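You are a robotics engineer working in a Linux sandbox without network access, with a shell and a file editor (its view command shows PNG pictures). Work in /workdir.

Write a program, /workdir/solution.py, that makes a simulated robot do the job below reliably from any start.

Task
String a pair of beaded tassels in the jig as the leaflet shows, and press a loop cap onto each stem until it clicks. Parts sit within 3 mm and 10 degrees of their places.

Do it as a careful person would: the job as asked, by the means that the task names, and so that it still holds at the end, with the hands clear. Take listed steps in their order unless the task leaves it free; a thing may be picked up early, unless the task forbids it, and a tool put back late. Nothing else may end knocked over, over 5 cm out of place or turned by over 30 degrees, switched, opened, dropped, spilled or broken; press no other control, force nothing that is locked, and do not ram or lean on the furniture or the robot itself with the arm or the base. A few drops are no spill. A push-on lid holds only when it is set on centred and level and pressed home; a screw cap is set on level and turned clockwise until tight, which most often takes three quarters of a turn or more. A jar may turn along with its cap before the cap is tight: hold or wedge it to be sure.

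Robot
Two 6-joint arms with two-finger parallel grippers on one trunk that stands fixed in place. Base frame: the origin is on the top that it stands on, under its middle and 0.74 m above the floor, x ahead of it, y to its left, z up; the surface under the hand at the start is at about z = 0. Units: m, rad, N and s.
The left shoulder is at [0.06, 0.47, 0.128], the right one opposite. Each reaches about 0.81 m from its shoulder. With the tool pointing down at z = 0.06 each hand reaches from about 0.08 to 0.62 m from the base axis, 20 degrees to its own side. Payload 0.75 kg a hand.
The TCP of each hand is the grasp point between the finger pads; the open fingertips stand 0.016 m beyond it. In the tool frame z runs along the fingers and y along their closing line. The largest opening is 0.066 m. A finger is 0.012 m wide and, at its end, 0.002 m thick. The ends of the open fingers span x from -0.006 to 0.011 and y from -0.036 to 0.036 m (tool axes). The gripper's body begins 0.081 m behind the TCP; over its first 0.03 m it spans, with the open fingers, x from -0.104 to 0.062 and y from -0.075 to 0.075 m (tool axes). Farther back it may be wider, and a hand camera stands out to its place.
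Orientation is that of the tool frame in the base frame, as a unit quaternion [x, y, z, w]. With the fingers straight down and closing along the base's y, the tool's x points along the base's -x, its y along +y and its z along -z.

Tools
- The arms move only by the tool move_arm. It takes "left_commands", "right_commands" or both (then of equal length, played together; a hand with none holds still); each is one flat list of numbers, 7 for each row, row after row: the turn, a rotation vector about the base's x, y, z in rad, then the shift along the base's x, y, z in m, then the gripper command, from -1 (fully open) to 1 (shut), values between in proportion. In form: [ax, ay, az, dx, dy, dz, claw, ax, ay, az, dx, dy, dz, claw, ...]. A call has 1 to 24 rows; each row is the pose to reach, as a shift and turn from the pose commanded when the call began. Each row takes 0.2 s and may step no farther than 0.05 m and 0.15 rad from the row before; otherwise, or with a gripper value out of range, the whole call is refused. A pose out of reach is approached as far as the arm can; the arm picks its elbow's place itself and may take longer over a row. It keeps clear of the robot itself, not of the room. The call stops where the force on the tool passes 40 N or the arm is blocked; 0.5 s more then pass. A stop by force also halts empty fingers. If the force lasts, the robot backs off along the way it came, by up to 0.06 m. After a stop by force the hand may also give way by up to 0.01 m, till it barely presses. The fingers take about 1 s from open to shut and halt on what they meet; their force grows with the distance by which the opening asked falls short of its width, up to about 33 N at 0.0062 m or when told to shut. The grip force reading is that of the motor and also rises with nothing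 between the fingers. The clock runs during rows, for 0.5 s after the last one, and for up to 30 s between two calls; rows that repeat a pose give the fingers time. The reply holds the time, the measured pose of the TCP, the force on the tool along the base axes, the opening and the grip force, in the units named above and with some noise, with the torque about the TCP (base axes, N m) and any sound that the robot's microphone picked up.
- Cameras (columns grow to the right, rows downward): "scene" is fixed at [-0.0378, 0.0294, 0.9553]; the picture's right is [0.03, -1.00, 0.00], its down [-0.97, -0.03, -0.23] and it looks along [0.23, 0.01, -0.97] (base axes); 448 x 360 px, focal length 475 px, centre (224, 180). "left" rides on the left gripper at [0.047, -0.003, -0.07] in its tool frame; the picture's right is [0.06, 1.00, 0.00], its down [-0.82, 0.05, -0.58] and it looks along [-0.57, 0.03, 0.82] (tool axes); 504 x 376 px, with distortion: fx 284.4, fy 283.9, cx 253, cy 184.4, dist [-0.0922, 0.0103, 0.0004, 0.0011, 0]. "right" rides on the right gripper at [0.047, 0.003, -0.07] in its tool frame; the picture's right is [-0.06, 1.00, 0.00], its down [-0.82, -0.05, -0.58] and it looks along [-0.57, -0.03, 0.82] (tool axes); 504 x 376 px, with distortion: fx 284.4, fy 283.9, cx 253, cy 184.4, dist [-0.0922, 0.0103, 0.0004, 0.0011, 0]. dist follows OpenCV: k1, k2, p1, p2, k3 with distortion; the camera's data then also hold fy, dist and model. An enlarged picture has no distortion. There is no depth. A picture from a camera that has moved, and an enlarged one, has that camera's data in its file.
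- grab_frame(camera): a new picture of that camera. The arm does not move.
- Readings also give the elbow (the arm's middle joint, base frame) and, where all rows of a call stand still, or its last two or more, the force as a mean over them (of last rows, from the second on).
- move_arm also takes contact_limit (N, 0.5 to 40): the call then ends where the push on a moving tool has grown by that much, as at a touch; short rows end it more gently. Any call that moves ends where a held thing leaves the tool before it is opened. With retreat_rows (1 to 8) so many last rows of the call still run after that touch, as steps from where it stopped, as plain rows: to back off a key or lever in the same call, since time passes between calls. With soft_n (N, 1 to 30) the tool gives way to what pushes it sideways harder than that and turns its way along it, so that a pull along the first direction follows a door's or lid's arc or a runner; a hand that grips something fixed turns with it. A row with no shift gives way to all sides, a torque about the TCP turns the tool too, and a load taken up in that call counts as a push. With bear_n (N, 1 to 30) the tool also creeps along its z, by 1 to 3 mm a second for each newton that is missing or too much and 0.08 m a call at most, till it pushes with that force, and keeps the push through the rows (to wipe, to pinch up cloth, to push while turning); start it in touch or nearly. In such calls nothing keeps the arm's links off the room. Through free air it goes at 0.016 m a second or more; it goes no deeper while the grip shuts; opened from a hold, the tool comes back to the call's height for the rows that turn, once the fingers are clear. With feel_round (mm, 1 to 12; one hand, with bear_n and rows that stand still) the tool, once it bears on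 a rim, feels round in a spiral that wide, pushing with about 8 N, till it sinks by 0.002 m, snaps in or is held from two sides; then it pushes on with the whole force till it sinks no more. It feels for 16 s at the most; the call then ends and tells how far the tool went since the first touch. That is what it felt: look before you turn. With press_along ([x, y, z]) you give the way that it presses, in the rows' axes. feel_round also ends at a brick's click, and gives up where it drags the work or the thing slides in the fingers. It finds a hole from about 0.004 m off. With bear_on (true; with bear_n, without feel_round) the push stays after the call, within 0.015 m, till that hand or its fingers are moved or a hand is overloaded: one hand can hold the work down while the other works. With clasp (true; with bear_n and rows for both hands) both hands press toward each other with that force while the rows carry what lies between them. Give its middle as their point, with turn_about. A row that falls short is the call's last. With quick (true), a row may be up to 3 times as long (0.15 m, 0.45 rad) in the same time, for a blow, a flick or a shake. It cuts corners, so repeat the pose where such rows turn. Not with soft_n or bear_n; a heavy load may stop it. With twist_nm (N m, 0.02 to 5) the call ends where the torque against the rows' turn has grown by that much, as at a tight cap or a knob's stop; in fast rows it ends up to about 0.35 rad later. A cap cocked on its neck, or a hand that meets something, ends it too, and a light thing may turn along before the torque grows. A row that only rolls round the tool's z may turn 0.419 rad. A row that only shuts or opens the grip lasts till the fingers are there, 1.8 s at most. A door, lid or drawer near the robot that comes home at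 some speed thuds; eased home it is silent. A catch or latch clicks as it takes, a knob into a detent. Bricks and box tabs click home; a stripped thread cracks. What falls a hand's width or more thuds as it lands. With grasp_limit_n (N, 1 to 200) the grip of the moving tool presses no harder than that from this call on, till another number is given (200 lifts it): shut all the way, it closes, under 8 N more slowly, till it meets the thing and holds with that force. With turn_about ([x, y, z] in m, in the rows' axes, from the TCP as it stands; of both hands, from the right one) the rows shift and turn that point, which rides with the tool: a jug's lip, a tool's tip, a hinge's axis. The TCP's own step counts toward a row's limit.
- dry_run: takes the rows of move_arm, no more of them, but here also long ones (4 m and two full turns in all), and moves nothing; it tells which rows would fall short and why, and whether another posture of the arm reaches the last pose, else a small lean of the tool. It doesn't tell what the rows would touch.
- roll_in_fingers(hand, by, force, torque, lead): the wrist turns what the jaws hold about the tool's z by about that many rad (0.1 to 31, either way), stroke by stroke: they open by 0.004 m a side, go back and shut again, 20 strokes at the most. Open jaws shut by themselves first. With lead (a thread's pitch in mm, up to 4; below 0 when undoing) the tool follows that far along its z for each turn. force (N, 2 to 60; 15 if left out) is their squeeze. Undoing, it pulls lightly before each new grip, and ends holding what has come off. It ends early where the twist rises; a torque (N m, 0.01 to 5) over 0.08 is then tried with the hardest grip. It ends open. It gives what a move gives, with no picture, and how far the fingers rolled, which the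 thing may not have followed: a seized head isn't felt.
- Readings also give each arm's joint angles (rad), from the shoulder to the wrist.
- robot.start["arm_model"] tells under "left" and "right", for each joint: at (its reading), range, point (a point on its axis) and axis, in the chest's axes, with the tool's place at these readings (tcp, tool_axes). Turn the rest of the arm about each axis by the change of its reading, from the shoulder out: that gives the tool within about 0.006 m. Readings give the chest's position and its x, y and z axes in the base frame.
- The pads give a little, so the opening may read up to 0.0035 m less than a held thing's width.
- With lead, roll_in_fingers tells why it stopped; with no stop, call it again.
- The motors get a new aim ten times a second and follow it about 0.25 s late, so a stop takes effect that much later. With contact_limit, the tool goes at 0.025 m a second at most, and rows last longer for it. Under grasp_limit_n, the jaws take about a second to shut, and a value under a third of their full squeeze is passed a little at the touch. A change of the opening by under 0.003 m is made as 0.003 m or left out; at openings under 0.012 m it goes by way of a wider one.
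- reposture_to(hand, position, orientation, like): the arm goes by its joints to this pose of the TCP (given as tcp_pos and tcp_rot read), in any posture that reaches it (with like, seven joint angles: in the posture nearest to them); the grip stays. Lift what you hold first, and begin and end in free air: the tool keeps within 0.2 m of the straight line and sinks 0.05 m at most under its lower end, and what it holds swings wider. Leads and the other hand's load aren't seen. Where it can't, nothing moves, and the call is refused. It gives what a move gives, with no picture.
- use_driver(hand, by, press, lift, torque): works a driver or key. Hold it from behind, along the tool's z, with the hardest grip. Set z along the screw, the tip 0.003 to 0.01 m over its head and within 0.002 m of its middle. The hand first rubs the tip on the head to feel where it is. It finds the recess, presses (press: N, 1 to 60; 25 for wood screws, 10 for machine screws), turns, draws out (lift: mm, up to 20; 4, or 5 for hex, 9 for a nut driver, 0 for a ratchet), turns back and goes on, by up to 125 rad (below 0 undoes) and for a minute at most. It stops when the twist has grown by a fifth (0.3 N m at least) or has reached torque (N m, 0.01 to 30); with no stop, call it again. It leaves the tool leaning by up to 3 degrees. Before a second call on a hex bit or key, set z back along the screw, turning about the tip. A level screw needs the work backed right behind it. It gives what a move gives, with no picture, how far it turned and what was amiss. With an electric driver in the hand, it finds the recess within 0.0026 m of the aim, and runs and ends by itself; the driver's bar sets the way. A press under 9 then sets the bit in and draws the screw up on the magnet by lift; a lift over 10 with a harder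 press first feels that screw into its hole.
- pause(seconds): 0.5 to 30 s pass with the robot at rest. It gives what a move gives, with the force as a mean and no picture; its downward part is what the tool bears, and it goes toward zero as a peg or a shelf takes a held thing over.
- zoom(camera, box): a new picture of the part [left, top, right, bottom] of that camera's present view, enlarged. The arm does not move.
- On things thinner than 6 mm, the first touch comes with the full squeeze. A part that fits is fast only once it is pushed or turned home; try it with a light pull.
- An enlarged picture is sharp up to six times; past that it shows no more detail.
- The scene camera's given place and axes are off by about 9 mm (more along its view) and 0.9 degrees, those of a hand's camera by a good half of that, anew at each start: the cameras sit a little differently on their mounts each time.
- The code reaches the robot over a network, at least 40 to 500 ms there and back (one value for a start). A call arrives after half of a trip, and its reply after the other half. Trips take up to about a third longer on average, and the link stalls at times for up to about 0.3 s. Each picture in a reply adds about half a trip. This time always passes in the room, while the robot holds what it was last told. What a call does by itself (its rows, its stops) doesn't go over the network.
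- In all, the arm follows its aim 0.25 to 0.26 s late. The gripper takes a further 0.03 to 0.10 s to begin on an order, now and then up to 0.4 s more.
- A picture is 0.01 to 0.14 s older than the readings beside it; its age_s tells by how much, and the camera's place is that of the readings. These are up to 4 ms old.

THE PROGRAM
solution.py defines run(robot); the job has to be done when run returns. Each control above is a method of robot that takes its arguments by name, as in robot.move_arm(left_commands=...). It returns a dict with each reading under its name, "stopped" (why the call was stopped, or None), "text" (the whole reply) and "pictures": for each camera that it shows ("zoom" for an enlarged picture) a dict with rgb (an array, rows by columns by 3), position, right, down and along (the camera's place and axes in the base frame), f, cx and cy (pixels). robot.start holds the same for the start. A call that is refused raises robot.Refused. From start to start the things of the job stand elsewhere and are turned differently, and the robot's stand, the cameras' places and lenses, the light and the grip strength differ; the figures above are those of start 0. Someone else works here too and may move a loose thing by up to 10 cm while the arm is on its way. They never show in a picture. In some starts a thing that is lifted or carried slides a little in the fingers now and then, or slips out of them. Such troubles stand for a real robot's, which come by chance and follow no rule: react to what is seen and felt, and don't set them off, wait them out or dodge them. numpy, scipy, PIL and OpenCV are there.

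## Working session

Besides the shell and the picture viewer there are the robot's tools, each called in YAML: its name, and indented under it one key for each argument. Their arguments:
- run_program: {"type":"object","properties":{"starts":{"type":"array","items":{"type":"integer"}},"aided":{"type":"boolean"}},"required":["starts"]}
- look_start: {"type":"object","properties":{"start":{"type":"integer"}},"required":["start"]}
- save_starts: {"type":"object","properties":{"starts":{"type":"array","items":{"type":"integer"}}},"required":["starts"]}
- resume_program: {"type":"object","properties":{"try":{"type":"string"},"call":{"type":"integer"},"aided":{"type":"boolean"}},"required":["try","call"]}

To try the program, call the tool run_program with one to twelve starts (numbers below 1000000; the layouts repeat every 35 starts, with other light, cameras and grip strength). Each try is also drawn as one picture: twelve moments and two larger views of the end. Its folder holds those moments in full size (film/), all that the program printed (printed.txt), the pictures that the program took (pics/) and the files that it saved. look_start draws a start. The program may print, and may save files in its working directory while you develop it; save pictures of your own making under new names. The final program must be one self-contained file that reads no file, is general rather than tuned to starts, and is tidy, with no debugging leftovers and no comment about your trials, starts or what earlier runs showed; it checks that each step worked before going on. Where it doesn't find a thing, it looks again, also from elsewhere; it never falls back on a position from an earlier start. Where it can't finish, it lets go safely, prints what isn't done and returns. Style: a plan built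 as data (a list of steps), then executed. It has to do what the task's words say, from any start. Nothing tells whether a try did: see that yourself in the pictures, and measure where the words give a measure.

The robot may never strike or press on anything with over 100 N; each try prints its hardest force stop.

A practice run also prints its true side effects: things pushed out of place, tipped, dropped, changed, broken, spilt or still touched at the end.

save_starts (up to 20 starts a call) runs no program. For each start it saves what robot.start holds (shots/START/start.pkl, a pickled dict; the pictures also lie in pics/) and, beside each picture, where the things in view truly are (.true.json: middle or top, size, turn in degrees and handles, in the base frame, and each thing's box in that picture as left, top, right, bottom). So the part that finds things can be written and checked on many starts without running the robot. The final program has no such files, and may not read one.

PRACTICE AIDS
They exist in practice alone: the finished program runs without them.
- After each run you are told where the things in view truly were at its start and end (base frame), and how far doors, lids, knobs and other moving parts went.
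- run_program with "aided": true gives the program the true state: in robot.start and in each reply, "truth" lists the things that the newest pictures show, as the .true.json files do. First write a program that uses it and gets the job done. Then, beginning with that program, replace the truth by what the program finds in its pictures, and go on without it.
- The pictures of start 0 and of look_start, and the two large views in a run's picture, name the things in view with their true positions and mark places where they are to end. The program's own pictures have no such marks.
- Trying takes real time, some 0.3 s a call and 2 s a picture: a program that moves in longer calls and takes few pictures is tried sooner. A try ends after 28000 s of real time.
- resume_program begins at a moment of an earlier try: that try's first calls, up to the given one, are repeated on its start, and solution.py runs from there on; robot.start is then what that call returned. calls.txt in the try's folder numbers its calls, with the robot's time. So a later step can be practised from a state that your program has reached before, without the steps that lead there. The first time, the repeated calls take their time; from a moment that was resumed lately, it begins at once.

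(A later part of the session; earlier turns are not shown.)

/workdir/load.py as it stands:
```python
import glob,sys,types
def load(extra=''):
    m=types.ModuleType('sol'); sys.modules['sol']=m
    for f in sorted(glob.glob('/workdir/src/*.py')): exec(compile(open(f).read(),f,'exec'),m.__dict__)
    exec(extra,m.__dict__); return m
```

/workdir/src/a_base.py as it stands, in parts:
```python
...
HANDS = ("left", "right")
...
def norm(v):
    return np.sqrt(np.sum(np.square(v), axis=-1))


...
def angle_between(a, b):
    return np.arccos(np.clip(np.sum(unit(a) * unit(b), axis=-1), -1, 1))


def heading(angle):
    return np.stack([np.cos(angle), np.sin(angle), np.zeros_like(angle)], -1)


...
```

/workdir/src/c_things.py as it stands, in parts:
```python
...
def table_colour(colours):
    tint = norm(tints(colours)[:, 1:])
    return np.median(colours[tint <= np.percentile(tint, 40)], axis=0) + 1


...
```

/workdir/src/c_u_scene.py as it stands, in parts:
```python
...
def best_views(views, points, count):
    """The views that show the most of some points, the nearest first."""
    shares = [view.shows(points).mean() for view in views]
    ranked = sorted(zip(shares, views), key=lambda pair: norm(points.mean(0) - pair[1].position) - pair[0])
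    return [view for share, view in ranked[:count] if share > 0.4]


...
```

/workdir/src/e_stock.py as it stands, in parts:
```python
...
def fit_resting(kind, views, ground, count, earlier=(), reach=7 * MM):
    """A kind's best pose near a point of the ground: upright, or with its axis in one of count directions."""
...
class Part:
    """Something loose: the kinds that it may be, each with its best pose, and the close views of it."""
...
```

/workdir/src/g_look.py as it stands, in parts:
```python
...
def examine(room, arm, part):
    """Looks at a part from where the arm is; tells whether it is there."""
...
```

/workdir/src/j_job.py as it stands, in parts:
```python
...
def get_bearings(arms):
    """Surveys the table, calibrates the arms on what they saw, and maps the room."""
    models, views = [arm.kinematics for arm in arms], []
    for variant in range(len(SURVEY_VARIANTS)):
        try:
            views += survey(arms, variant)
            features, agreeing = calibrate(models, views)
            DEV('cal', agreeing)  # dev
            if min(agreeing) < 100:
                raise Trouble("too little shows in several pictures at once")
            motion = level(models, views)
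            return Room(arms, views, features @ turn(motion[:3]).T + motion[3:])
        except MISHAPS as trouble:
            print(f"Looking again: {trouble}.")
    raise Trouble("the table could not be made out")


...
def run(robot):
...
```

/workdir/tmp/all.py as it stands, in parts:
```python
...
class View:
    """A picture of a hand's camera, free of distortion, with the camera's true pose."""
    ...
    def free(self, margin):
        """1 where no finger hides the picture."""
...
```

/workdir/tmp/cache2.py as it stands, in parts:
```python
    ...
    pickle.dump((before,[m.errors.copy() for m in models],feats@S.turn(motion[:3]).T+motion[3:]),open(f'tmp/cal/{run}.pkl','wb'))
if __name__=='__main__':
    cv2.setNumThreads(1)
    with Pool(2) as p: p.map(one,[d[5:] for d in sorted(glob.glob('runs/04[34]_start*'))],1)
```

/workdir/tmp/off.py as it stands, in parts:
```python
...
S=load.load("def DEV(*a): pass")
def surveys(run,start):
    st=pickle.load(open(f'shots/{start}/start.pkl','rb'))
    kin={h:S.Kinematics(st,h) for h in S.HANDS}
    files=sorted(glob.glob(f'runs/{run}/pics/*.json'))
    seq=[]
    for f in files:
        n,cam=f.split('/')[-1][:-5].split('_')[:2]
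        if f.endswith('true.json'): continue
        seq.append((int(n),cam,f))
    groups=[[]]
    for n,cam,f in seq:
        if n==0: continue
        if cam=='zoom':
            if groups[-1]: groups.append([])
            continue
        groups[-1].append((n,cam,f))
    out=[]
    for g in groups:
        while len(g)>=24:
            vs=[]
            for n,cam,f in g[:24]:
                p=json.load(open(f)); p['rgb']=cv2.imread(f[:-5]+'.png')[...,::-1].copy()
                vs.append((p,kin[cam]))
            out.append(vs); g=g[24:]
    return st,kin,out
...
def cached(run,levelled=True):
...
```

```bash
cd /workdir && export PYTHONPATH=.:tmp:$PYTHONPATH && cat > tmp/texam.py <<'EOF'
from off import *
import os
from multiprocessing import Pool
def looks(run):
    fs=sorted(glob.glob(f'runs/{run}/pics/*.json'))
    seq=[(int(f.split('/')[-1].split('_')[0]),f.split('_')[-1][:-5],f) for f in fs if 'true' not in f]
    seq=[s for s in seq if s[0]>0]
    out=[]
    ns={n for n,c,f in seq if c!='zoom'}
    for n,c,f in seq:
        if c!='zoom' and not ({n-1,n+1,n-2,n+2}&ns): out.append((n,c,f))
    return out
def one(run):
    arms,sv,feats,things=cached(run)
    st=pickle.load(open(f"shots/{run.split('start')[1]}/start.pkl",'rb'))
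    res=[]
    K=S.KINDS
    for n,c,f in looks(run):
        arm=arms[S.HANDS.index(c)]
        p=json.load(open(f)); p['rgb']=cv2.imread(f[:-5]+'.png')[...,::-1].copy()
        view=S.View(p,arm.kinematics,0.021)
        if view.position[2]<0.2: continue
        cam=S.View(st['pictures'][c],arm.kinematics,0.0659)
        grey=S.table_colour(cam.rgb[cam.free(3*S.MM)>0][::37].astype(float))
        t=min([t for t in things if 'tassel'==t['name'].split()[-1]],key=lambda t:S.norm(np.array(t['centre'])-view.tcp))
        place=np.r_[t['centre'][:2],0.008]
        rough=S.fit_resting(K['tassel'],S.best_views(sv[0],place+12*S.MM*S.heading(np.arange(6)),4),place,40)
        part=S.Part({K['tassel']:rough},1.0)
        class R: ground=staticmethod(lambda p:np.r_[p[:2],0.008])
        arm.look=lambda:view; arm.grey=grey
        log=[]
        S.DEV=lambda *a: log.append(a)
        ok=S.examine(R,arm,part)
        fo=log[-1][2]
        res.append((run,n,c,ok,round(float(rough.score),2),round(float(fo.score),2),np.round((fo.position-rough.position)*1e3,1),round(float(S.angle_between(fo.axes[:,2],S.UP)/S.DEG),1),log[-1][-1]))
    return res
if __name__=='__main__':
    cv2.setNumThreads(1)
    with Pool(2) as p:
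        for res in p.imap(one,[d[5:] for d in sorted(glob.glob('runs/037_start*')+glob.glob('runs/04[34]_start*'))],1):
            for r in res: print(*r)
EOF
time OMP_NUM_THREADS=1 OPENBLAS_NUM_THREADS=1 python3 tmp/texam.py
```

```text
037_start210 50 left True 0.45 0.42 [1.  0.2 2.4] 2.1 pink
037_start210 87 right True 0.53 0.49 [ 0.2 -0.6  4.2] 3.6 pink
037_start211 50 left True 0.46 0.51 [ 0.5 -0.5  0.2] 0.5 pink
037_start211 87 right True 0.51 0.48 [ 1.3 -0.5  1.7] 0.3 pink
037_start212 50 left True 0.45 0.56 [-0.6 -1.2  1.9] 0.1 pink
037_start212 81 right True 0.47 0.56 [-0.4 -0.9  0.3] 0.3 pink
037_start213 50 left True 0.55 0.53 [-0.3 -0.6  1.6] 0.1 pink
037_start213 79 right True 0.47 0.51 [-0.1 -0.1  0.9] 0.5 pink
037_start214 49 left True 0.48 0.5 [-0.8  0.3  1.8] 0.3 pink
037_start214 83 right True 0.52 0.54 [-0.1 -0.7  1.6] 1.7 pink
037_start214 100 left False 0.52 0.0 [4.9 4.  1.3] 0.0 plain
037_start215 50 left True 0.41 0.51 [ 0.  -1.   1.8] 0.3 pink
037_start215 82 right True 0.42 0.53 [ 0.3 -1.2  0.5] 0.8 pink
037_start216 98 left True 0.46 0.5 [-1.  -0.7  3.3] 0.4 pink
037_start216 131 right True 0.46 0.5 [-0.7 -0.3  0.7] 0.2 pink
037_start217 49 left True 0.51 0.54 [ 0.4  0.4 -0.6] 0.3 pink
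037_start217 81 right True 0.46 0.56 [ 0.  -0.4  0.9] 0.3 pink
037_start218 49 left True 0.46 0.51 [-0.4 -0.3  0.9] 0.2 pink
037_start218 79 right True 0.49 0.48 [ 0.4 -0.2  0.7] 1.4 pink
037_start219 50 left True 0.51 0.53 [ 0.6 -1.2  2.1] 0.2 pink
037_start219 86 right True 0.46 0.61 [-0.1 -0.1  2. ] 1.3 pink
037_start219 106 left False 0.46 0.22 [ 12.2   5.8 -16.2] 93.0 plain
037_start220 49 left True 0.5 0.54 [-0.3 -1.4  2. ] 0.3 pink
037_start220 79 right True 0.49 0.52 [-0.  -1.   0.7] 0.2 pink
037_start221 50 left True 0.47 0.49 [0.1 0.8 1.6] 0.4 pink
037_start221 228 right True 0.46 0.48 [ 0.8 -0.9  2.7] 3.4 pink
043_start222 48 left True 0.48 0.51 [ 0.  -0.7  1.5] 0.2 pink
043_start222 80 right True 0.44 0.54 [-0.2 -0.7  0.4] 0.3 pink
043_start223 50 left True 0.43 0.53 [0.2 0.1 0.9] 0.3 pink
043_start223 89 right True 0.46 0.5 [-0.1 -0.3  0.9] 0.8 pink
043_start224 50 left True 0.46 0.51 [-0.5 -0.5 -0.6] 0.5 pink
043_start224 89 right True 0.45 0.5 [0.3 0.  0.7] 0.5 pink
043_start225 49 left True 0.44 0.49 [ 0.  -0.4  1.2] 0.2 pink
043_start225 83 right True 0.5 0.5 [ 0.  -0.1  1.6] 0.5 pink
043_start226 48 left True 0.49 0.53 [-0.   0.2  0.7] 0.4 pink
043_start226 84 right True 0.47 0.49 [-0.2  0.2  0.1] 0.4 pink
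043_start227 49 left True 0.51 0.5 [-0.6  0.4  1.1] 0.3 pink
043_start227 85 right True 0.47 0.51 [-0.1 -0.7  1.2] 0.4 pink
043_start228 50 left True 0.44 0.53 [ 0.6 -1.7  0.9] 0.2 pink
043_start228 90 right False 0.49 0.36 [ 1.7 -1.4  1.3] 1.8 pink
043_start229 49 left True 0.46 0.52 [-0.8 -0.3  3.2] 0.1 pink
043_start229 83 right True 0.5 0.52 [-0.2 -1.   0.6] 0.5 pink
043_start230 50 left True 0.5 0.5 [-0.2  0.3  0.7] 0.2 pink
043_start230 82 right True 0.47 0.54 [0.1 0.4 2.4] 1.5 pink
043_start231 50 left True 0.47 0.52 [ 0.3 -0.2  0. ] 0.1 pink
043_start231 85 right True 0.52 0.49 [ 0.4 -0.3  0.2] 0.9 pink
043_start232 50 left True 0.49 0.52 [0.4 0.4 0.9] 0.2 pink
043_start232 177 right True 0.45 0.38 [4.3 0.2 0.8] 4.0 pink
043_start232 180 right True 0.45 0.54 [ 1.3  0.3 -0.6] 0.3 pink
043_start233 50 left True 0.49 0.52 [ 0.6 -0.3  1.5] 0.3 pink
043_start233 82 right True 0.46 0.55 [-1.1  0.8  0.3] 0.1 pink
044_start234 49 left True 0.49 0.52 [ 0.6 -0.7  0.6] 0.4 pink
044_start234 83 right True 0.49 0.53 [-0.5  0.1  0.6] 0.1 pink
044_start235 48 left False 0.48 0.35 [2.4 2.3 0.9] 2.1 pink
044_start235 99 right True 0.44 0.51 [ 0.2 -0.5  0.4] 0.2 pink
044_start235 141 left False 0.48 0.15 [ 4.7 -5.7  1. ] 1.2 plain
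044_start235 152 left True 0.48 0.5 [-0.3 -0.1 -0.1] 0.4 pink
044_start236 48 left True 0.49 0.52 [-0.1 -0.6  2.1] 0.2 pink
044_start236 86 right True 0.47 0.52 [-0.4  0.4  1.8] 0.1 pink
044_start237 50 left True 0.49 0.52 [ 0.2 -0.5  1.5] 0.3 pink
044_start237 83 right True 0.44 0.5 [-1.3  0.4  3.3] 0.5 pink
044_start238 49 left True 0.47 0.45 [0.9 0.1 1.5] 1.4 pink
044_start238 80 right True 0.43 0.49 [-0.6 -1.  -0.2] 0.5 pink
044_start239 50 left True 0.42 0.69 [-0.9  0.   1. ] 1.5 pink
044_start239 70 right False 0.42 0.15 [  5.1 -11.1 -16.5] 91.7 plain
044_start239 107 right True 0.51 0.53 [0.3 0.4 0.9] 0.4 pink
044_start240 50 left True 0.49 0.53 [-1.1 -1.2  2.4] 0.1 pink
044_start240 81 right True 0.49 0.5 [-0.3 -0.4  1.2] 0.4 pink
044_start241 48 left True 0.48 0.51 [-0.8  0.2  1.1] 0.3 pink
044_start241 80 right True 0.53 0.54 [-1.2  0.2  1.3] 0.4 pink
044_start242 49 left True 0.5 0.52 [-0.9 -0.9  1.1] 0.1 pink
044_start242 83 right True 0.43 0.55 [ 0.3 -0.4  1.1] 1.1 pink
044_start242 105 left False 0.43 0.0 [ 7.6 -7.   1.3] 0.0 plain
044_start243 50 left True 0.48 0.56 [-0.2 -0.9  1.4] 0.2 pink
044_start243 85 right True 0.4 0.51 [0.1 0.4 0.3] 0.4 pink
044_start244 50 left True 0.43 0.52 [-0.6 -0.3  1.3] 0.2 pink
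044_start244 83 right True 0.54 0.66 [-0.8  0.   1.1] 1.2 pink
044_start244 93 right True 0.54 0.53 [-0.8  0.1  4.4] 1.3 pink
044_start244 112 left False 0.54 0.18 [ 13.3  10.  -15.8] 92.9 plain
044_start245 50 left True 0.46 0.5 [-0.3 -0.4  2.2] 0.3 pink
044_start245 80 right True 0.55 0.47 [ 0.6 -1.4  1.4] 3.4 pink
real	1m28.688s
user	2m50.536s
sys	0m0.558s
```

```bash
cd /workdir; ls; cat build.sh; wc -l src/*.py; diff -r src old/src_044
```

```text
__pycache__
an.py
an2.py
an3.py
build.sh
calls.py
dev.py
devlog.py
ed.py
exp1.py
exp2.py
exp3.py
exp4.py
exp5.py
exp7.py
exp8.py
exp9.py
full.py
kin.py
load.py
mk.sh
mk_near.py
mont.py
near.py
old
opt_survey.py
pics
plot_lay.py
probe.py
rec.py
rep.py
res.py
runs
seg.sh
sfm.py
shots
show.sh
solution.py
src
start0
sv.py
t_bell.py
t_big.py
t_cal.py
t_col.py
t_det.py
t_err.py
t_fing.py
t_fit.py
t_fr.py
t_fr2.py
t_grip.py
t_ht.py
t_k.py
t_mc.py
t_moved.py
t_near.py
t_ov.py
t_plan.py
t_rep.py
t_rod.py
t_scene.py
t_shape.py
t_shots.py
t_st.py
t_tas.py
t_tip.py
t_touch.py
t_x.py
tab.py
tas.py
tmp
viz.py
vw.py
cd /workdir; cat src/*.py | grep -v '# dev$' > solution.py
python3 -c "import ast;ast.parse(open('/workdir/solution.py').read())" && echo built $(wc -l < solution.py) lines; grep -n "DEV" solution.py
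awk 'length>120{print FILENAME": "FNR": "length}' solution.py
    83 src/a_base.py
   168 src/b_kin.py
   130 src/c_cal.py
   191 src/c_fit.py
   121 src/c_things.py
   172 src/c_u_scene.py
   172 src/d_arm.py
    94 src/e_room.py
   253 src/e_stock.py
   186 src/f_grasp.py
   178 src/g_look.py
   237 src/h_skills.py
    82 src/i_cap.py
    95 src/j_job.py
  2162 total
diff -r src/e_room.py old/src_044/e_room.py
19c19
< # Upright cylinders (x, y, radius, top): the robot's mast, its shoulders, and the space that it keeps round its feet.
---
> # Upright cylinders (x, y, radius, top): the robot's mast and the arms' feet.
21c21
<                  (0.06, 0.47, 0.116, 0.08), (0.06, -0.47, 0.116, 0.08)]
---
>                  (0.06, 0.47, 0.11, 0.025), (0.06, -0.47, 0.11, 0.025)]
diff -r src/h_skills.py old/src_044/h_skills.py
109c109,111
<         if (room.stale or part is None) and room.fruitless < len(SURVEY_VARIANTS):
---
>         if room.stale or part is None:
>             if room.fruitless >= len(SURVEY_VARIANTS):
>                 break
112,113d113
<         if part is None:
<             break
138c138
<                 room.stale = part.surety > 0.7 and part.failures < 3 and not room.fruitless
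---
>                 room.stale = part.surety > 0.7 and part.failures < 3
diff -r src/j_job.py old/src_044/j_job.py
54c54
<     stem, room.fruitless = room.stems[step.stem], 0
---
>     stem = room.stems[step.stem]
```

```bash
cd /workdir; cat src/g_look.py
```

```text
# ---------------------------------------------------------------- going about and looking closely

# The least share of a shape's edges that shows a thing: beyond doubt, where it is sought, where it was just put.
CLEAR, SEEN, GLIMPSED = 0.52, 0.36, 0.22
# How far from where one arm has seen a thing the other may see it.
SEARCH_REACH = 12 * MM


def go(room, arm, goal, pace=1.0):
    """Takes an arm to a pose by a clear way, stopping at each corner; after a halt, by another way."""
    def attempt():
        for post in room.obstacles(arm).route(arm.q, arm.kinematics.posture(*goal), arm.spheres()):
            arm.follow([post], pace)

    try:
        attempt()
    except Halt:
        attempt()


def is_parked(arm):
    return norm(arm.pose().position - mirrored(arm, PARKED).position) < 0.04


def park(room, arm):
    if not is_parked(arm):
        go(room, arm, mirrored(arm, PARKED))


def travel(room, arm, goal, pace=1.0):
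    """Takes an arm to a pose, once the other arm is out of the way."""
    for other in room.arms:
        if other is not arm:
            park(room, other)
    go(room, arm, goal, pace)


def take_stock(room):
    for arm in room.arms:
        park(room, arm)
        arm.jaws = WIDEST
    room.update(survey(room.arms, room.surveys))


def whole(kind):
    return LOOPED_CAP if kind.shape is CAP else kind.shape


def examine(room, arm, part):
    """Looks at a part from where the arm is; tells whether it is there."""
    place, sought = part.pose.position, part.kind
    view = arm.look() if part.kind.shape is TASSEL else arm.zoom(place, 24 * MM)
    part.views = [other for other in part.views[-2:] if other.kinematics is arm.kinematics] + [view]
    if not part.known:
        fits = {kind: fit_resting(kind, part.views, room.ground(place), 300, [earlier])
                for kind, earlier in part.fits.items()}
        part.weigh({kind: found for kind, found in fits.items()
                    if colour_at(view, arm.grey, found.position, kind.shape.radius) == kind.colour} or fits)
    shape, patches = whole(part.kind), [patch(view, part.pose.position, part.kind.span + 7 * MM)]
    guesses = search(shape, patches, [part.pose.axes], [4 * MM, 4 * MM, 0], 1)
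    found = best_fit(shape, guesses, patches, leeway=([3 * MM, 3 * MM, 0.7 * MM], 2 * DEG))
    DEV('examine', shape, found, view, Pose(place, part.pose.axes), part, colour_at(view, arm.grey, found.position, shape.radius))  # dev
    if found.score < SEEN or colour_at(view, arm.grey, found.position, shape.radius) != part.kind.colour:
        return False
    stands = angle_between(found.axes[:, 2], UP) < 7 * DEG
    if stands:
        found = found._replace(axes=swing(found.axes[:, 2], UP) @ found.axes)
    apart = max(angle_between(other.position - place, view.position - place) for other in part.views)
    if part.known or stands and part.kind is sought or apart > 20 * DEG:
        part.known, part.surety = True, 1.0
        part.weigh({part.kind: found})
        if shape is BALL and shows_flat(view, found):
            part.underside = found.axes[:, 2]
            DEV('flat', part.underside)  # dev
    return True


def leading_end(kind, pose):
    return pose.position - pose.axes[:, 2] * kind.foot


def likelier(found, other, held):
    """Of two fits of a load, the first, which starts from how it was held, unless the other is clearly better."""
    lead = 2 + min(angle_between(other.axes[:, 2], held.axes[:, 2]) / (5 * DEG), 3)
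    return other if other.evidence > found.evidence + lead else found


def fit_held_tassel(arm, kind, held):
    """How a tassel hangs from the fingers, by its silhouette since its fringe has no clean edges; or None."""
    view = arm.zoom(within(arm.pose(), held).position, 36 * MM).in_tool()
    patches = [patch(pink_silhouette(view, arm.grey), held.position, 40 * MM)]
    options = {"leeway": (np.multiply([1.5, 0.5, 0.4], MM), np.multiply([0.7, 3, 1], DEG)), "pivot": kind.hold}
    guesses = [Pose(held.position + X * shift + (held.axes - axes)[:, 2] * kind.hold, axes)
               for shift in (-2 * MM, 2 * MM) for axes in about(1, np.arange(-14, 15, 2) * DEG) @ held.axes]
    found = likelier(fit(TASSEL_OUTLINE, held, patches, **options),
                     best_fit(TASSEL_OUTLINE, guesses, patches, **options), held)
    DEV('held', TASSEL_OUTLINE, found, view, held)  # dev
    head = found.position + found.axes[:, 2] * 25 * MM
    return found if colour_at(view, arm.grey, head, 16 * MM) == kind.colour else None


def fit_held_bead(arm, kind, held):
    """How a bead or cap lies between the pads, or None."""
    view = arm.zoom(within(arm.pose(), held).position, kind.span + 6 * MM).in_tool()
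    patches = [patch(view, held.position, kind.span + 10 * MM, held=True)]
    options = {"leeway": ([2 * MM, 0.5 * MM, MM], 4 * DEG), "pivot": kind.hold}
    guesses = search(kind.shape, patches, held.axes @ directions(120, 0.3), [5 * MM, MM, 3 * MM], 3)
    if kind.two_ended:
        guesses += search_rims(kind.shape, best_fit(kind.shape, guesses, patches, **options), patches)
    found = likelier(fit(whole(kind), held, patches, **options), fit_part(kind, guesses, patches, **options), held)
    DEV('held', whole(kind), found, view, held)  # dev
    return found if found.score > (SEEN + GLIMPSED) / 2 else None


def examine_load(arm):
    """Measures how the part lies in the fingers."""
    kind, held = arm.load
    if not is_hidden(kind, held):
        found = (fit_held_tassel if kind.shape is TASSEL else fit_held_bead)(arm, kind, held)
        if found is None:
            raise Trouble(f"the {kind.name} does not lie in the fingers as it should")
        arm.load = kind, Pose(*found[:2])


def find_upright(arm, shape, place, reach, colour=None, least=SEEN):
    """Looks for an upright shape near a place whose height is about known; gives the fit or None."""
    view = arm.zoom(place, min(shape.extent, shape.radius + 6 * MM) + reach + 4 * MM)
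    patches = [patch(view, place, shape.extent + reach + 5 * MM)]
    level_view = angle_between(view.position - place, UP) > 50 * DEG
    turns, cells = (np.arange(0, 180, 15) * DEG, 1 + (reach > 5 * MM)) if shape is LOOPED_CAP else ([0], 3)
    middles = (np.arange(cells) * 2 + 1 - cells) * reach / cells
    cell = [reach / cells, reach / cells, 3 * MM * level_view]
    guesses = [search(shape, patches, [about(2, turned)], cell, 1, [x, y, 0])[0]
               for turned, x, y in grid(turns, middles, middles)]
    found = best_fit(shape, guesses, patches, widths=(0.6, 0.4, 0.3, 0.25, 0.25),
                     leeway=([3 * MM, 3 * MM, (0.3 + level_view) * MM], np.multiply([1.5, 1.5, 10], DEG)))
    DEV('target', shape, found, view, Pose(place, np.eye(3)), None, colour_at(view, arm.grey, found.position, shape.radius))  # dev
    if found.score > least and colour in (None, colour_at(view, arm.grey, found.position, shape.radius)):
        return found
    return None


def locate(room, arm, hover, shape, place):
    """Carries the load round a target till two sights of it cross; gives that point."""
    sights, lines = [stem.socket + UP * 30 * MM - place for stem in room.stems if stem.strung], []
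    for least in (CLEAR, CLEAR, CLEAR, SEEN, SEEN, SEEN):
        travel(room, arm, lookout(arm, room.obstacles(arm), hover, place, shape.radius + 7 * MM, sights))
        found, camera = find_upright(arm, shape, place, SEARCH_REACH, least=least), arm.sight(arm.q).position
        sights.append(place - camera)
        if found:
            ray = unit(found.position - camera)
            lines.append(np.c_[np.eye(3), found.position] - np.outer(ray, np.r_[ray, ray @ found.position]))
            for other in lines[:-1]:
                rows = np.vstack([other, lines[-1], 0.2 * np.r_[UP, place[2]]])
                point, misfit = np.linalg.lstsq(rows[:, :3], rows[:, 3], rcond=None)[:2]
                DEV('crossing', point * 1e3, np.sqrt(misfit) * 1e3)  # dev
                if misfit[0] < MM ** 2:
                    return point
    room.stale = True
    raise Trouble("the stem or its socket is not to be seen")


def find_topmost(room, arm, stem, least=SEEN):
    """Looks, from several sides if need be, for a stem's last part in its place; gives the fit or None."""
    kind, shunned = stem.strung[-1], None
    shape, place, colour = whole(kind), stem.top(), kind.colour
    if kind.shape is TASSEL:
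        shape, place, colour, least = rod(12 * MM), stem.tip, None, SEEN
    for reach in (5 * MM, SEARCH_REACH, SEARCH_REACH):
        if shunned is not None or not arm.sight(arm.q).shows(place + shape.radius * heading(np.arange(6))).all():
            travel(room, arm, viewpoint(arm, room.obstacles(arm), place, shunned))
        found = find_upright(arm, shape, place, reach, colour, least)
        if found:
            return found
        shunned = arm.sight(arm.q).position
    return None
```

```bash
cd /workdir; cat tmp/texam.py; cat src/c_fit.py
```

```text
from off import *
import os
from multiprocessing import Pool
def looks(run):
    fs=sorted(glob.glob(f'runs/{run}/pics/*.json'))
    seq=[(int(f.split('/')[-1].split('_')[0]),f.split('_')[-1][:-5],f) for f in fs if 'true' not in f]
    seq=[s for s in seq if s[0]>0]
    out=[]
    ns={n for n,c,f in seq if c!='zoom'}
    for n,c,f in seq:
        if c!='zoom' and not ({n-1,n+1,n-2,n+2}&ns): out.append((n,c,f))
    return out
def one(run):
    arms,sv,feats,things=cached(run)
    st=pickle.load(open(f"shots/{run.split('start')[1]}/start.pkl",'rb'))
    res=[]
    K=S.KINDS
    for n,c,f in looks(run):
        arm=arms[S.HANDS.index(c)]
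        p=json.load(open(f)); p['rgb']=cv2.imread(f[:-5]+'.png')[...,::-1].copy()
        view=S.View(p,arm.kinematics,0.021)
        if view.position[2]<0.2: continue
        cam=S.View(st['pictures'][c],arm.kinematics,0.0659)
        grey=S.table_colour(cam.rgb[cam.free(3*S.MM)>0][::37].astype(float))
        t=min([t for t in things if 'tassel'==t['name'].split()[-1]],key=lambda t:S.norm(np.array(t['centre'])-view.tcp))
        place=np.r_[t['centre'][:2],0.008]
        rough=S.fit_resting(K['tassel'],S.best_views(sv[0],place+12*S.MM*S.heading(np.arange(6)),4),place,40)
        part=S.Part({K['tassel']:rough},1.0)
        class R: ground=staticmethod(lambda p:np.r_[p[:2],0.008])
        arm.look=lambda:view; arm.grey=grey
        log=[]
        S.DEV=lambda *a: log.append(a)
        ok=S.examine(R,arm,part)
        fo=log[-1][2]
        res.append((run,n,c,ok,round(float(rough.score),2),round(float(fo.score),2),np.round((fo.position-rough.position)*1e3,1),round(float(S.angle_between(fo.axes[:,2],S.UP)/S.DEG),1),log[-1][-1]))
    return res
if __name__=='__main__':
    cv2.setNumThreads(1)
    with Pool(2) as p:
        for res in p.imap(one,[d[5:] for d in sorted(glob.glob('runs/037_start*')+glob.glob('runs/04[34]_start*'))],1):
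            for r in res: print(*r)


# ---------------------------------------------------------------- fitting shapes to pictures

Pose = namedtuple("Pose", "position axes")
# score: the share of a shape's edges that were found; evidence: how many more than chance would give.
Fit = namedtuple("Fit", "position axes score evidence")
CHANCE = 0.25


def circle(radius, z=0.0, lean=0.0, least=-2.0, count=16, x=0.0):
    """A rim, in mm, that shows where the camera's direction meets its leaning normal by least."""
    out = heading(np.arange(count) * 2 * np.pi / count)
    return np.c_[(out * radius + [x, 0, z]) * MM, np.cross(UP, out),
                 UP * np.cos(lean * DEG) + out * np.sin(lean * DEG), np.full(count, least), np.zeros(count)]


def upturned(edges):
    return edges * ([1, -1, -1] * 3 + [1, 1])


def revolved(profile):
    """Points of a convex body turned from a profile of radii and heights in mm."""
    return np.vstack([circle(radius, z, count=36)[:, :3] for radius, z in profile])


def arc(radius, height, first, last, middle=0.0):
    angles = np.linspace(first, last, 2 + int((last - first) / 11)) * DEG
    return list(zip(radius * np.cos(angles), middle + height * np.sin(angles)))


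class Shape:
    """Convex bodies, which show by their outlines, and edges.

    An edge's row holds a point, the tangent, a normal, how much that must face the camera,
    and the radius of the wire whose side it is."""

    def __init__(self, bodies, edges=(), spacing=1.2 * MM):
        self.bodies, self.edges, self.spacing = bodies, np.vstack([np.zeros((0, 11)), *edges]), spacing
        self.points = np.vstack([*bodies, self.edges[:, :3]])
        self.extent, self.radius = norm(self.points).max(), norm(self.points[:, :2]).max()

    def outline(self, pose, view):
        """Points on the edges that a view shows, and their normals in its picture."""
        edges = self.edges
        points = pose.position + edges[:, :3] @ pose.axes.T
        rays, tangents = unit(view.position - points), edges[:, 3:6] @ pose.axes.T
        points = points + unit(np.cross(tangents, rays)) * edges[:, 10:]
        shown = np.sum(rays * (edges[:, 6:9] @ pose.axes.T), 1) > edges[:, 9]
        points, tangents = [points[shown]], [tangents[shown]]
        for body in self.bodies:
            body = pose.position + body @ pose.axes.T
            hull = cv2.convexHull(view.pixels(body).astype(np.float32), returnPoints=False)[:, 0]
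            loop = body[np.r_[hull, hull[0]]]
            steps = np.diff(loop, axis=0)
            way = np.r_[0, np.cumsum(norm(np.cross(steps, unit(loop[1:] - view.position))))]
            marks = np.arange(self.spacing / 2, way[-1], self.spacing)
            points.append(np.stack([np.interp(marks, way, column) for column in loop.T], 1))
            tangents.append(steps[np.searchsorted(way, marks) - 1])
        points, tangents = np.vstack(points), np.vstack(tangents)
        flat = np.einsum("nij,nj->ni", view.shift_rates(points), tangents)
        return points, unit(flat[:, ::-1] * [1, -1])


def patch(view, point, radius, held=False):
    """The surroundings of a point as a view of their own, with a field of their edges.

    The field holds the cosine and sine of twice each edge's direction, times its strength."""
    own, along = copy.copy(view), unit(point - view.position)
    distance, right = norm(point - view.position), unit(np.cross(view.axes[:, 1], along))
    sharpness = view.f / view.depth(point)
    own.scale = min(1.6 * sharpness, 6 / MM, 200 / radius)
    size = 2 * int(radius * own.scale) + 1
    own.axes, own.f = np.c_[right, np.cross(along, right), along], own.scale * distance
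    own.centre, own.point, own.held = np.full(2, size // 2, float), point, held
    warp = view.lens() @ view.axes.T @ own.axes @ np.linalg.inv(own.lens())
    flags = cv2.INTER_CUBIC | cv2.WARP_INVERSE_MAP
    smooth = cv2.GaussianBlur(view.rgb, (0, 0), max(0.3, 0.4 * sharpness / own.scale))
    own.rgb = cv2.warpPerspective(smooth, warp, (size, size), flags=flags, borderMode=cv2.BORDER_REPLICATE)
    free = np.ones(view.rgb.shape[:2], np.uint8) if held else view.free(0.7 * MM)
    own.open = cv2.warpPerspective(free, warp, (size, size), flags=cv2.WARP_INVERSE_MAP)
    channels = np.float32([[0.33, 0.34, 0.33], [1, -1, 0], [0.5, 0.5, -1]])
    tones = cv2.GaussianBlur(cv2.transform(np.log(own.rgb + np.float32(25)), channels), (0, 0), 1.0)
    dx, dy = (cv2.Sobel(tones, cv2.CV_32F, *order, scale=1 / 8) for order in ((1, 0), (0, 1)))
    twice = np.dstack([(dx * dx - dy * dy).sum(2), 2 * (dx * dy).sum(2)])
    strength, angle = np.sqrt(norm(twice)), np.arctan2(twice[..., 1], twice[..., 0]) / 2
    here = np.indices((size, size))[::-1].transpose(1, 2, 0)
    step = np.dstack([np.cos(angle), np.sin(angle)])
    crest = (strength >= sample(strength, here + step)) & (strength >= sample(strength, here - step))
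    weight = crest * own.open * strength ** 2 / (strength ** 2 + 0.014 ** 2) * np.abs(step).max(2)
    own.field = (unit(twice) * weight[..., None]).astype(np.float32)
    return own


def nearest_edges(view, pixels, normals, width):
    """For each pixel: how far along its normal a like edge lies, and how surely there is one."""
    offsets = np.linspace(-2.5, 2.5, 2 * int(2.5 * width + 2) + 1) * width
    found = sample(view.field, pixels[:, None] + offsets[:, None] * normals[:, None])
    twice = np.c_[normals[:, 0] ** 2 - normals[:, 1] ** 2, 2 * normals[:, 0] * normals[:, 1]]
    likeness = np.maximum(np.einsum("nki,ni->nk", found, twice), 0) ** 3 / (np.sum(found ** 2, -1) + 1e-6)
    likeness *= np.exp(-0.5 * (offsets / width) ** 2) * (offsets[1] - offsets[0])
    total = likeness.sum(1)
    return likeness @ offsets / (total + 1e-6), np.minimum(total, 1)


def fit(shape, guess, patches, widths=(1.2, 0.8, 0.6, 0.4, 0.3, 0.25, 0.25), leeway=(4 * MM, 20 * DEG), pivot=0.0):
    """Draws a shape onto the edges in the patches, looking for them within each width (mm) in turn.

    leeway tells how far the guess may be off, in shift at the height of the pivot and in turn."""
    position, axes = guess[:2]
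    spread = np.r_[np.broadcast_to(leeway[0], 3), np.broadcast_to(leeway[1], 3), [0.3 * MM] * 2 * len(patches)]
    slips = np.zeros((len(patches), 2))
    for width in widths:
        strayed = np.r_[position - guess.position, turn_of(axes @ guess.axes.T), slips.ravel()]
        strayed[:3] += (axes[:, 2] - guess.axes[:, 2]) * pivot
        prior = np.eye(len(spread))
        prior[:3, 3:6] = np.cross(np.eye(3), axes[:, 2] * pivot).T
        rows, values, found, sought = [prior / spread[:, None]], [-strayed / spread], 0, 1e-6
        for n, view in enumerate(patches):
            points, normals = shape.outline(Pose(position, axes), view)
            pixels = view.pixels(points) + slips[n] * view.scale
            reach = max(width * MM * view.scale, 1.0)
            offsets, surety = nearest_edges(view, pixels, normals, reach)
            rates = np.einsum("ni,nij->nj", normals, view.shift_rates(points))
            row = np.zeros((len(points), len(spread)))
            row[:, :6] = np.c_[rates, np.cross(points - position, rates)]
            row[:, 6 + 2 * n:8 + 2 * n] = normals * view.scale
            weight = np.sqrt(surety) / reach
            rows.append(row * weight[:, None])
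            values.append(1.2 * offsets * weight)
            found += surety.sum()
            sought += np.maximum(sample(view.open, pixels[None]), 0.3).sum()
        rows = np.vstack(rows)
        step = np.linalg.solve(rows.T @ rows, rows.T @ np.concatenate(values))
        position, axes, slips = position + step[:3], turn(step[3:6]) @ axes, slips + step[6:].reshape(-1, 2)
    return Fit(position, axes, found / sought, found - CHANCE * sought)


def distinct(orientations, scores, keep):
    """The rows of the best few orientations whose z axes lie well apart."""
    rows = []
    for i in np.argsort(-scores):
        if len(rows) < keep and all(orientations[i][:, 2] @ orientations[j][:, 2] < 0.95 for j in rows):
            rows.append(i)
    return rows


def search(shape, patches, orientations, leeway, keep=5, offsets=0.0):
    """The likeliest poses near the point that the patches surround, each orientation with its offset from it."""
    centres = patches[0].point + np.broadcast_to(offsets, (len(orientations), 3))
    shifts = grid(*[np.linspace(-reach, reach, 1 + 2 * min(10, int(reach / (0.6 * MM)))) for reach in leeway])
    scores = np.zeros((len(orientations), len(shifts)))
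    for view in patches:
        shrink = min(1.0, 2.5 / MM / view.scale, 50 / (shape.extent * view.scale))
        field = cv2.resize(cv2.GaussianBlur(view.field, (0, 0), 1.2 / shrink), None, fx=shrink, fy=shrink)
        half = int(1.3 * shape.extent * view.scale * shrink) + 2
        field = cv2.copyMakeBorder(field, half, half, half, half, cv2.BORDER_CONSTANT)
        for row, centre, axes in zip(scores, centres, orientations):
            points, normals = shape.outline(Pose(centre, axes), view)
            spots = np.clip(np.round((view.pixels(points) - view.pixels(centre)) * shrink), -half, half)
            template = np.zeros((2 * half + 1, 2 * half + 1, 2), np.float32)
            np.add.at(template, tuple((half + spots.astype(int)).T[::-1]),
                      np.c_[normals[:, 0] ** 2 - normals[:, 1] ** 2, 2 * normals[:, 0] * normals[:, 1]])
            places = ((view.pixels(centre + shifts) + 0.5) * shrink - 0.5)[None]
            matches = sample(cv2.matchTemplate(field, template, cv2.TM_CCORR), places)[0]
            row += matches / shrink / np.sqrt(len(points))
    return [Pose(centres[i] + shifts[scores[i].argmax()], orientations[i])
            for i in distinct(orientations, scores.max(1), keep)]


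def best_fit(shape, guesses, patches, **options):
    return max((fit(shape, guess, patches, **options) for guess in guesses), key=lambda found: found.evidence)


def search_rims(shape, found, patches, keep=4):
    """Poses of a bead, with its middle where it was found, that are turned so that its rims show best."""
    orientations, scores = found.axes @ directions(4000, 0), 0
    points, tangents, normals = (shape.edges[:, i:i + 3] @ orientations.transpose(0, 2, 1) for i in (0, 3, 6))
    for view in patches:
        middle, blur = fit(shape, found, [view], (0.6, 0.4, 0.3)).position, max(0.3 * MM * view.scale, 0.8)
        x, y = np.moveaxis(unit(tangents @ view.axes[:, :2]), -1, 0)
        field = sample(cv2.GaussianBlur(view.field, (0, 0), blur) * blur * 2.5, view.pixels(middle + points))
        likeness = field[..., 0] * (y * y - x * x) - field[..., 1] * 2 * x * y
        scores += np.sum((likeness - CHANCE / 2) * (normals @ unit(view.position - middle) > shape.edges[:, 9]), 1)
    return [Pose(found.position, orientations[i]) for i in distinct(orientations, scores, keep)]


def directions(count, lowest=-1.0):
    """Orientations whose z axes spread evenly from straight up down to a height of lowest."""
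    z = np.linspace(1, lowest, count)
    return swing(UP, heading(np.arange(count) * 2.39996) * np.sqrt(1 - z ** 2)[:, None] + UP * z[:, None])
```

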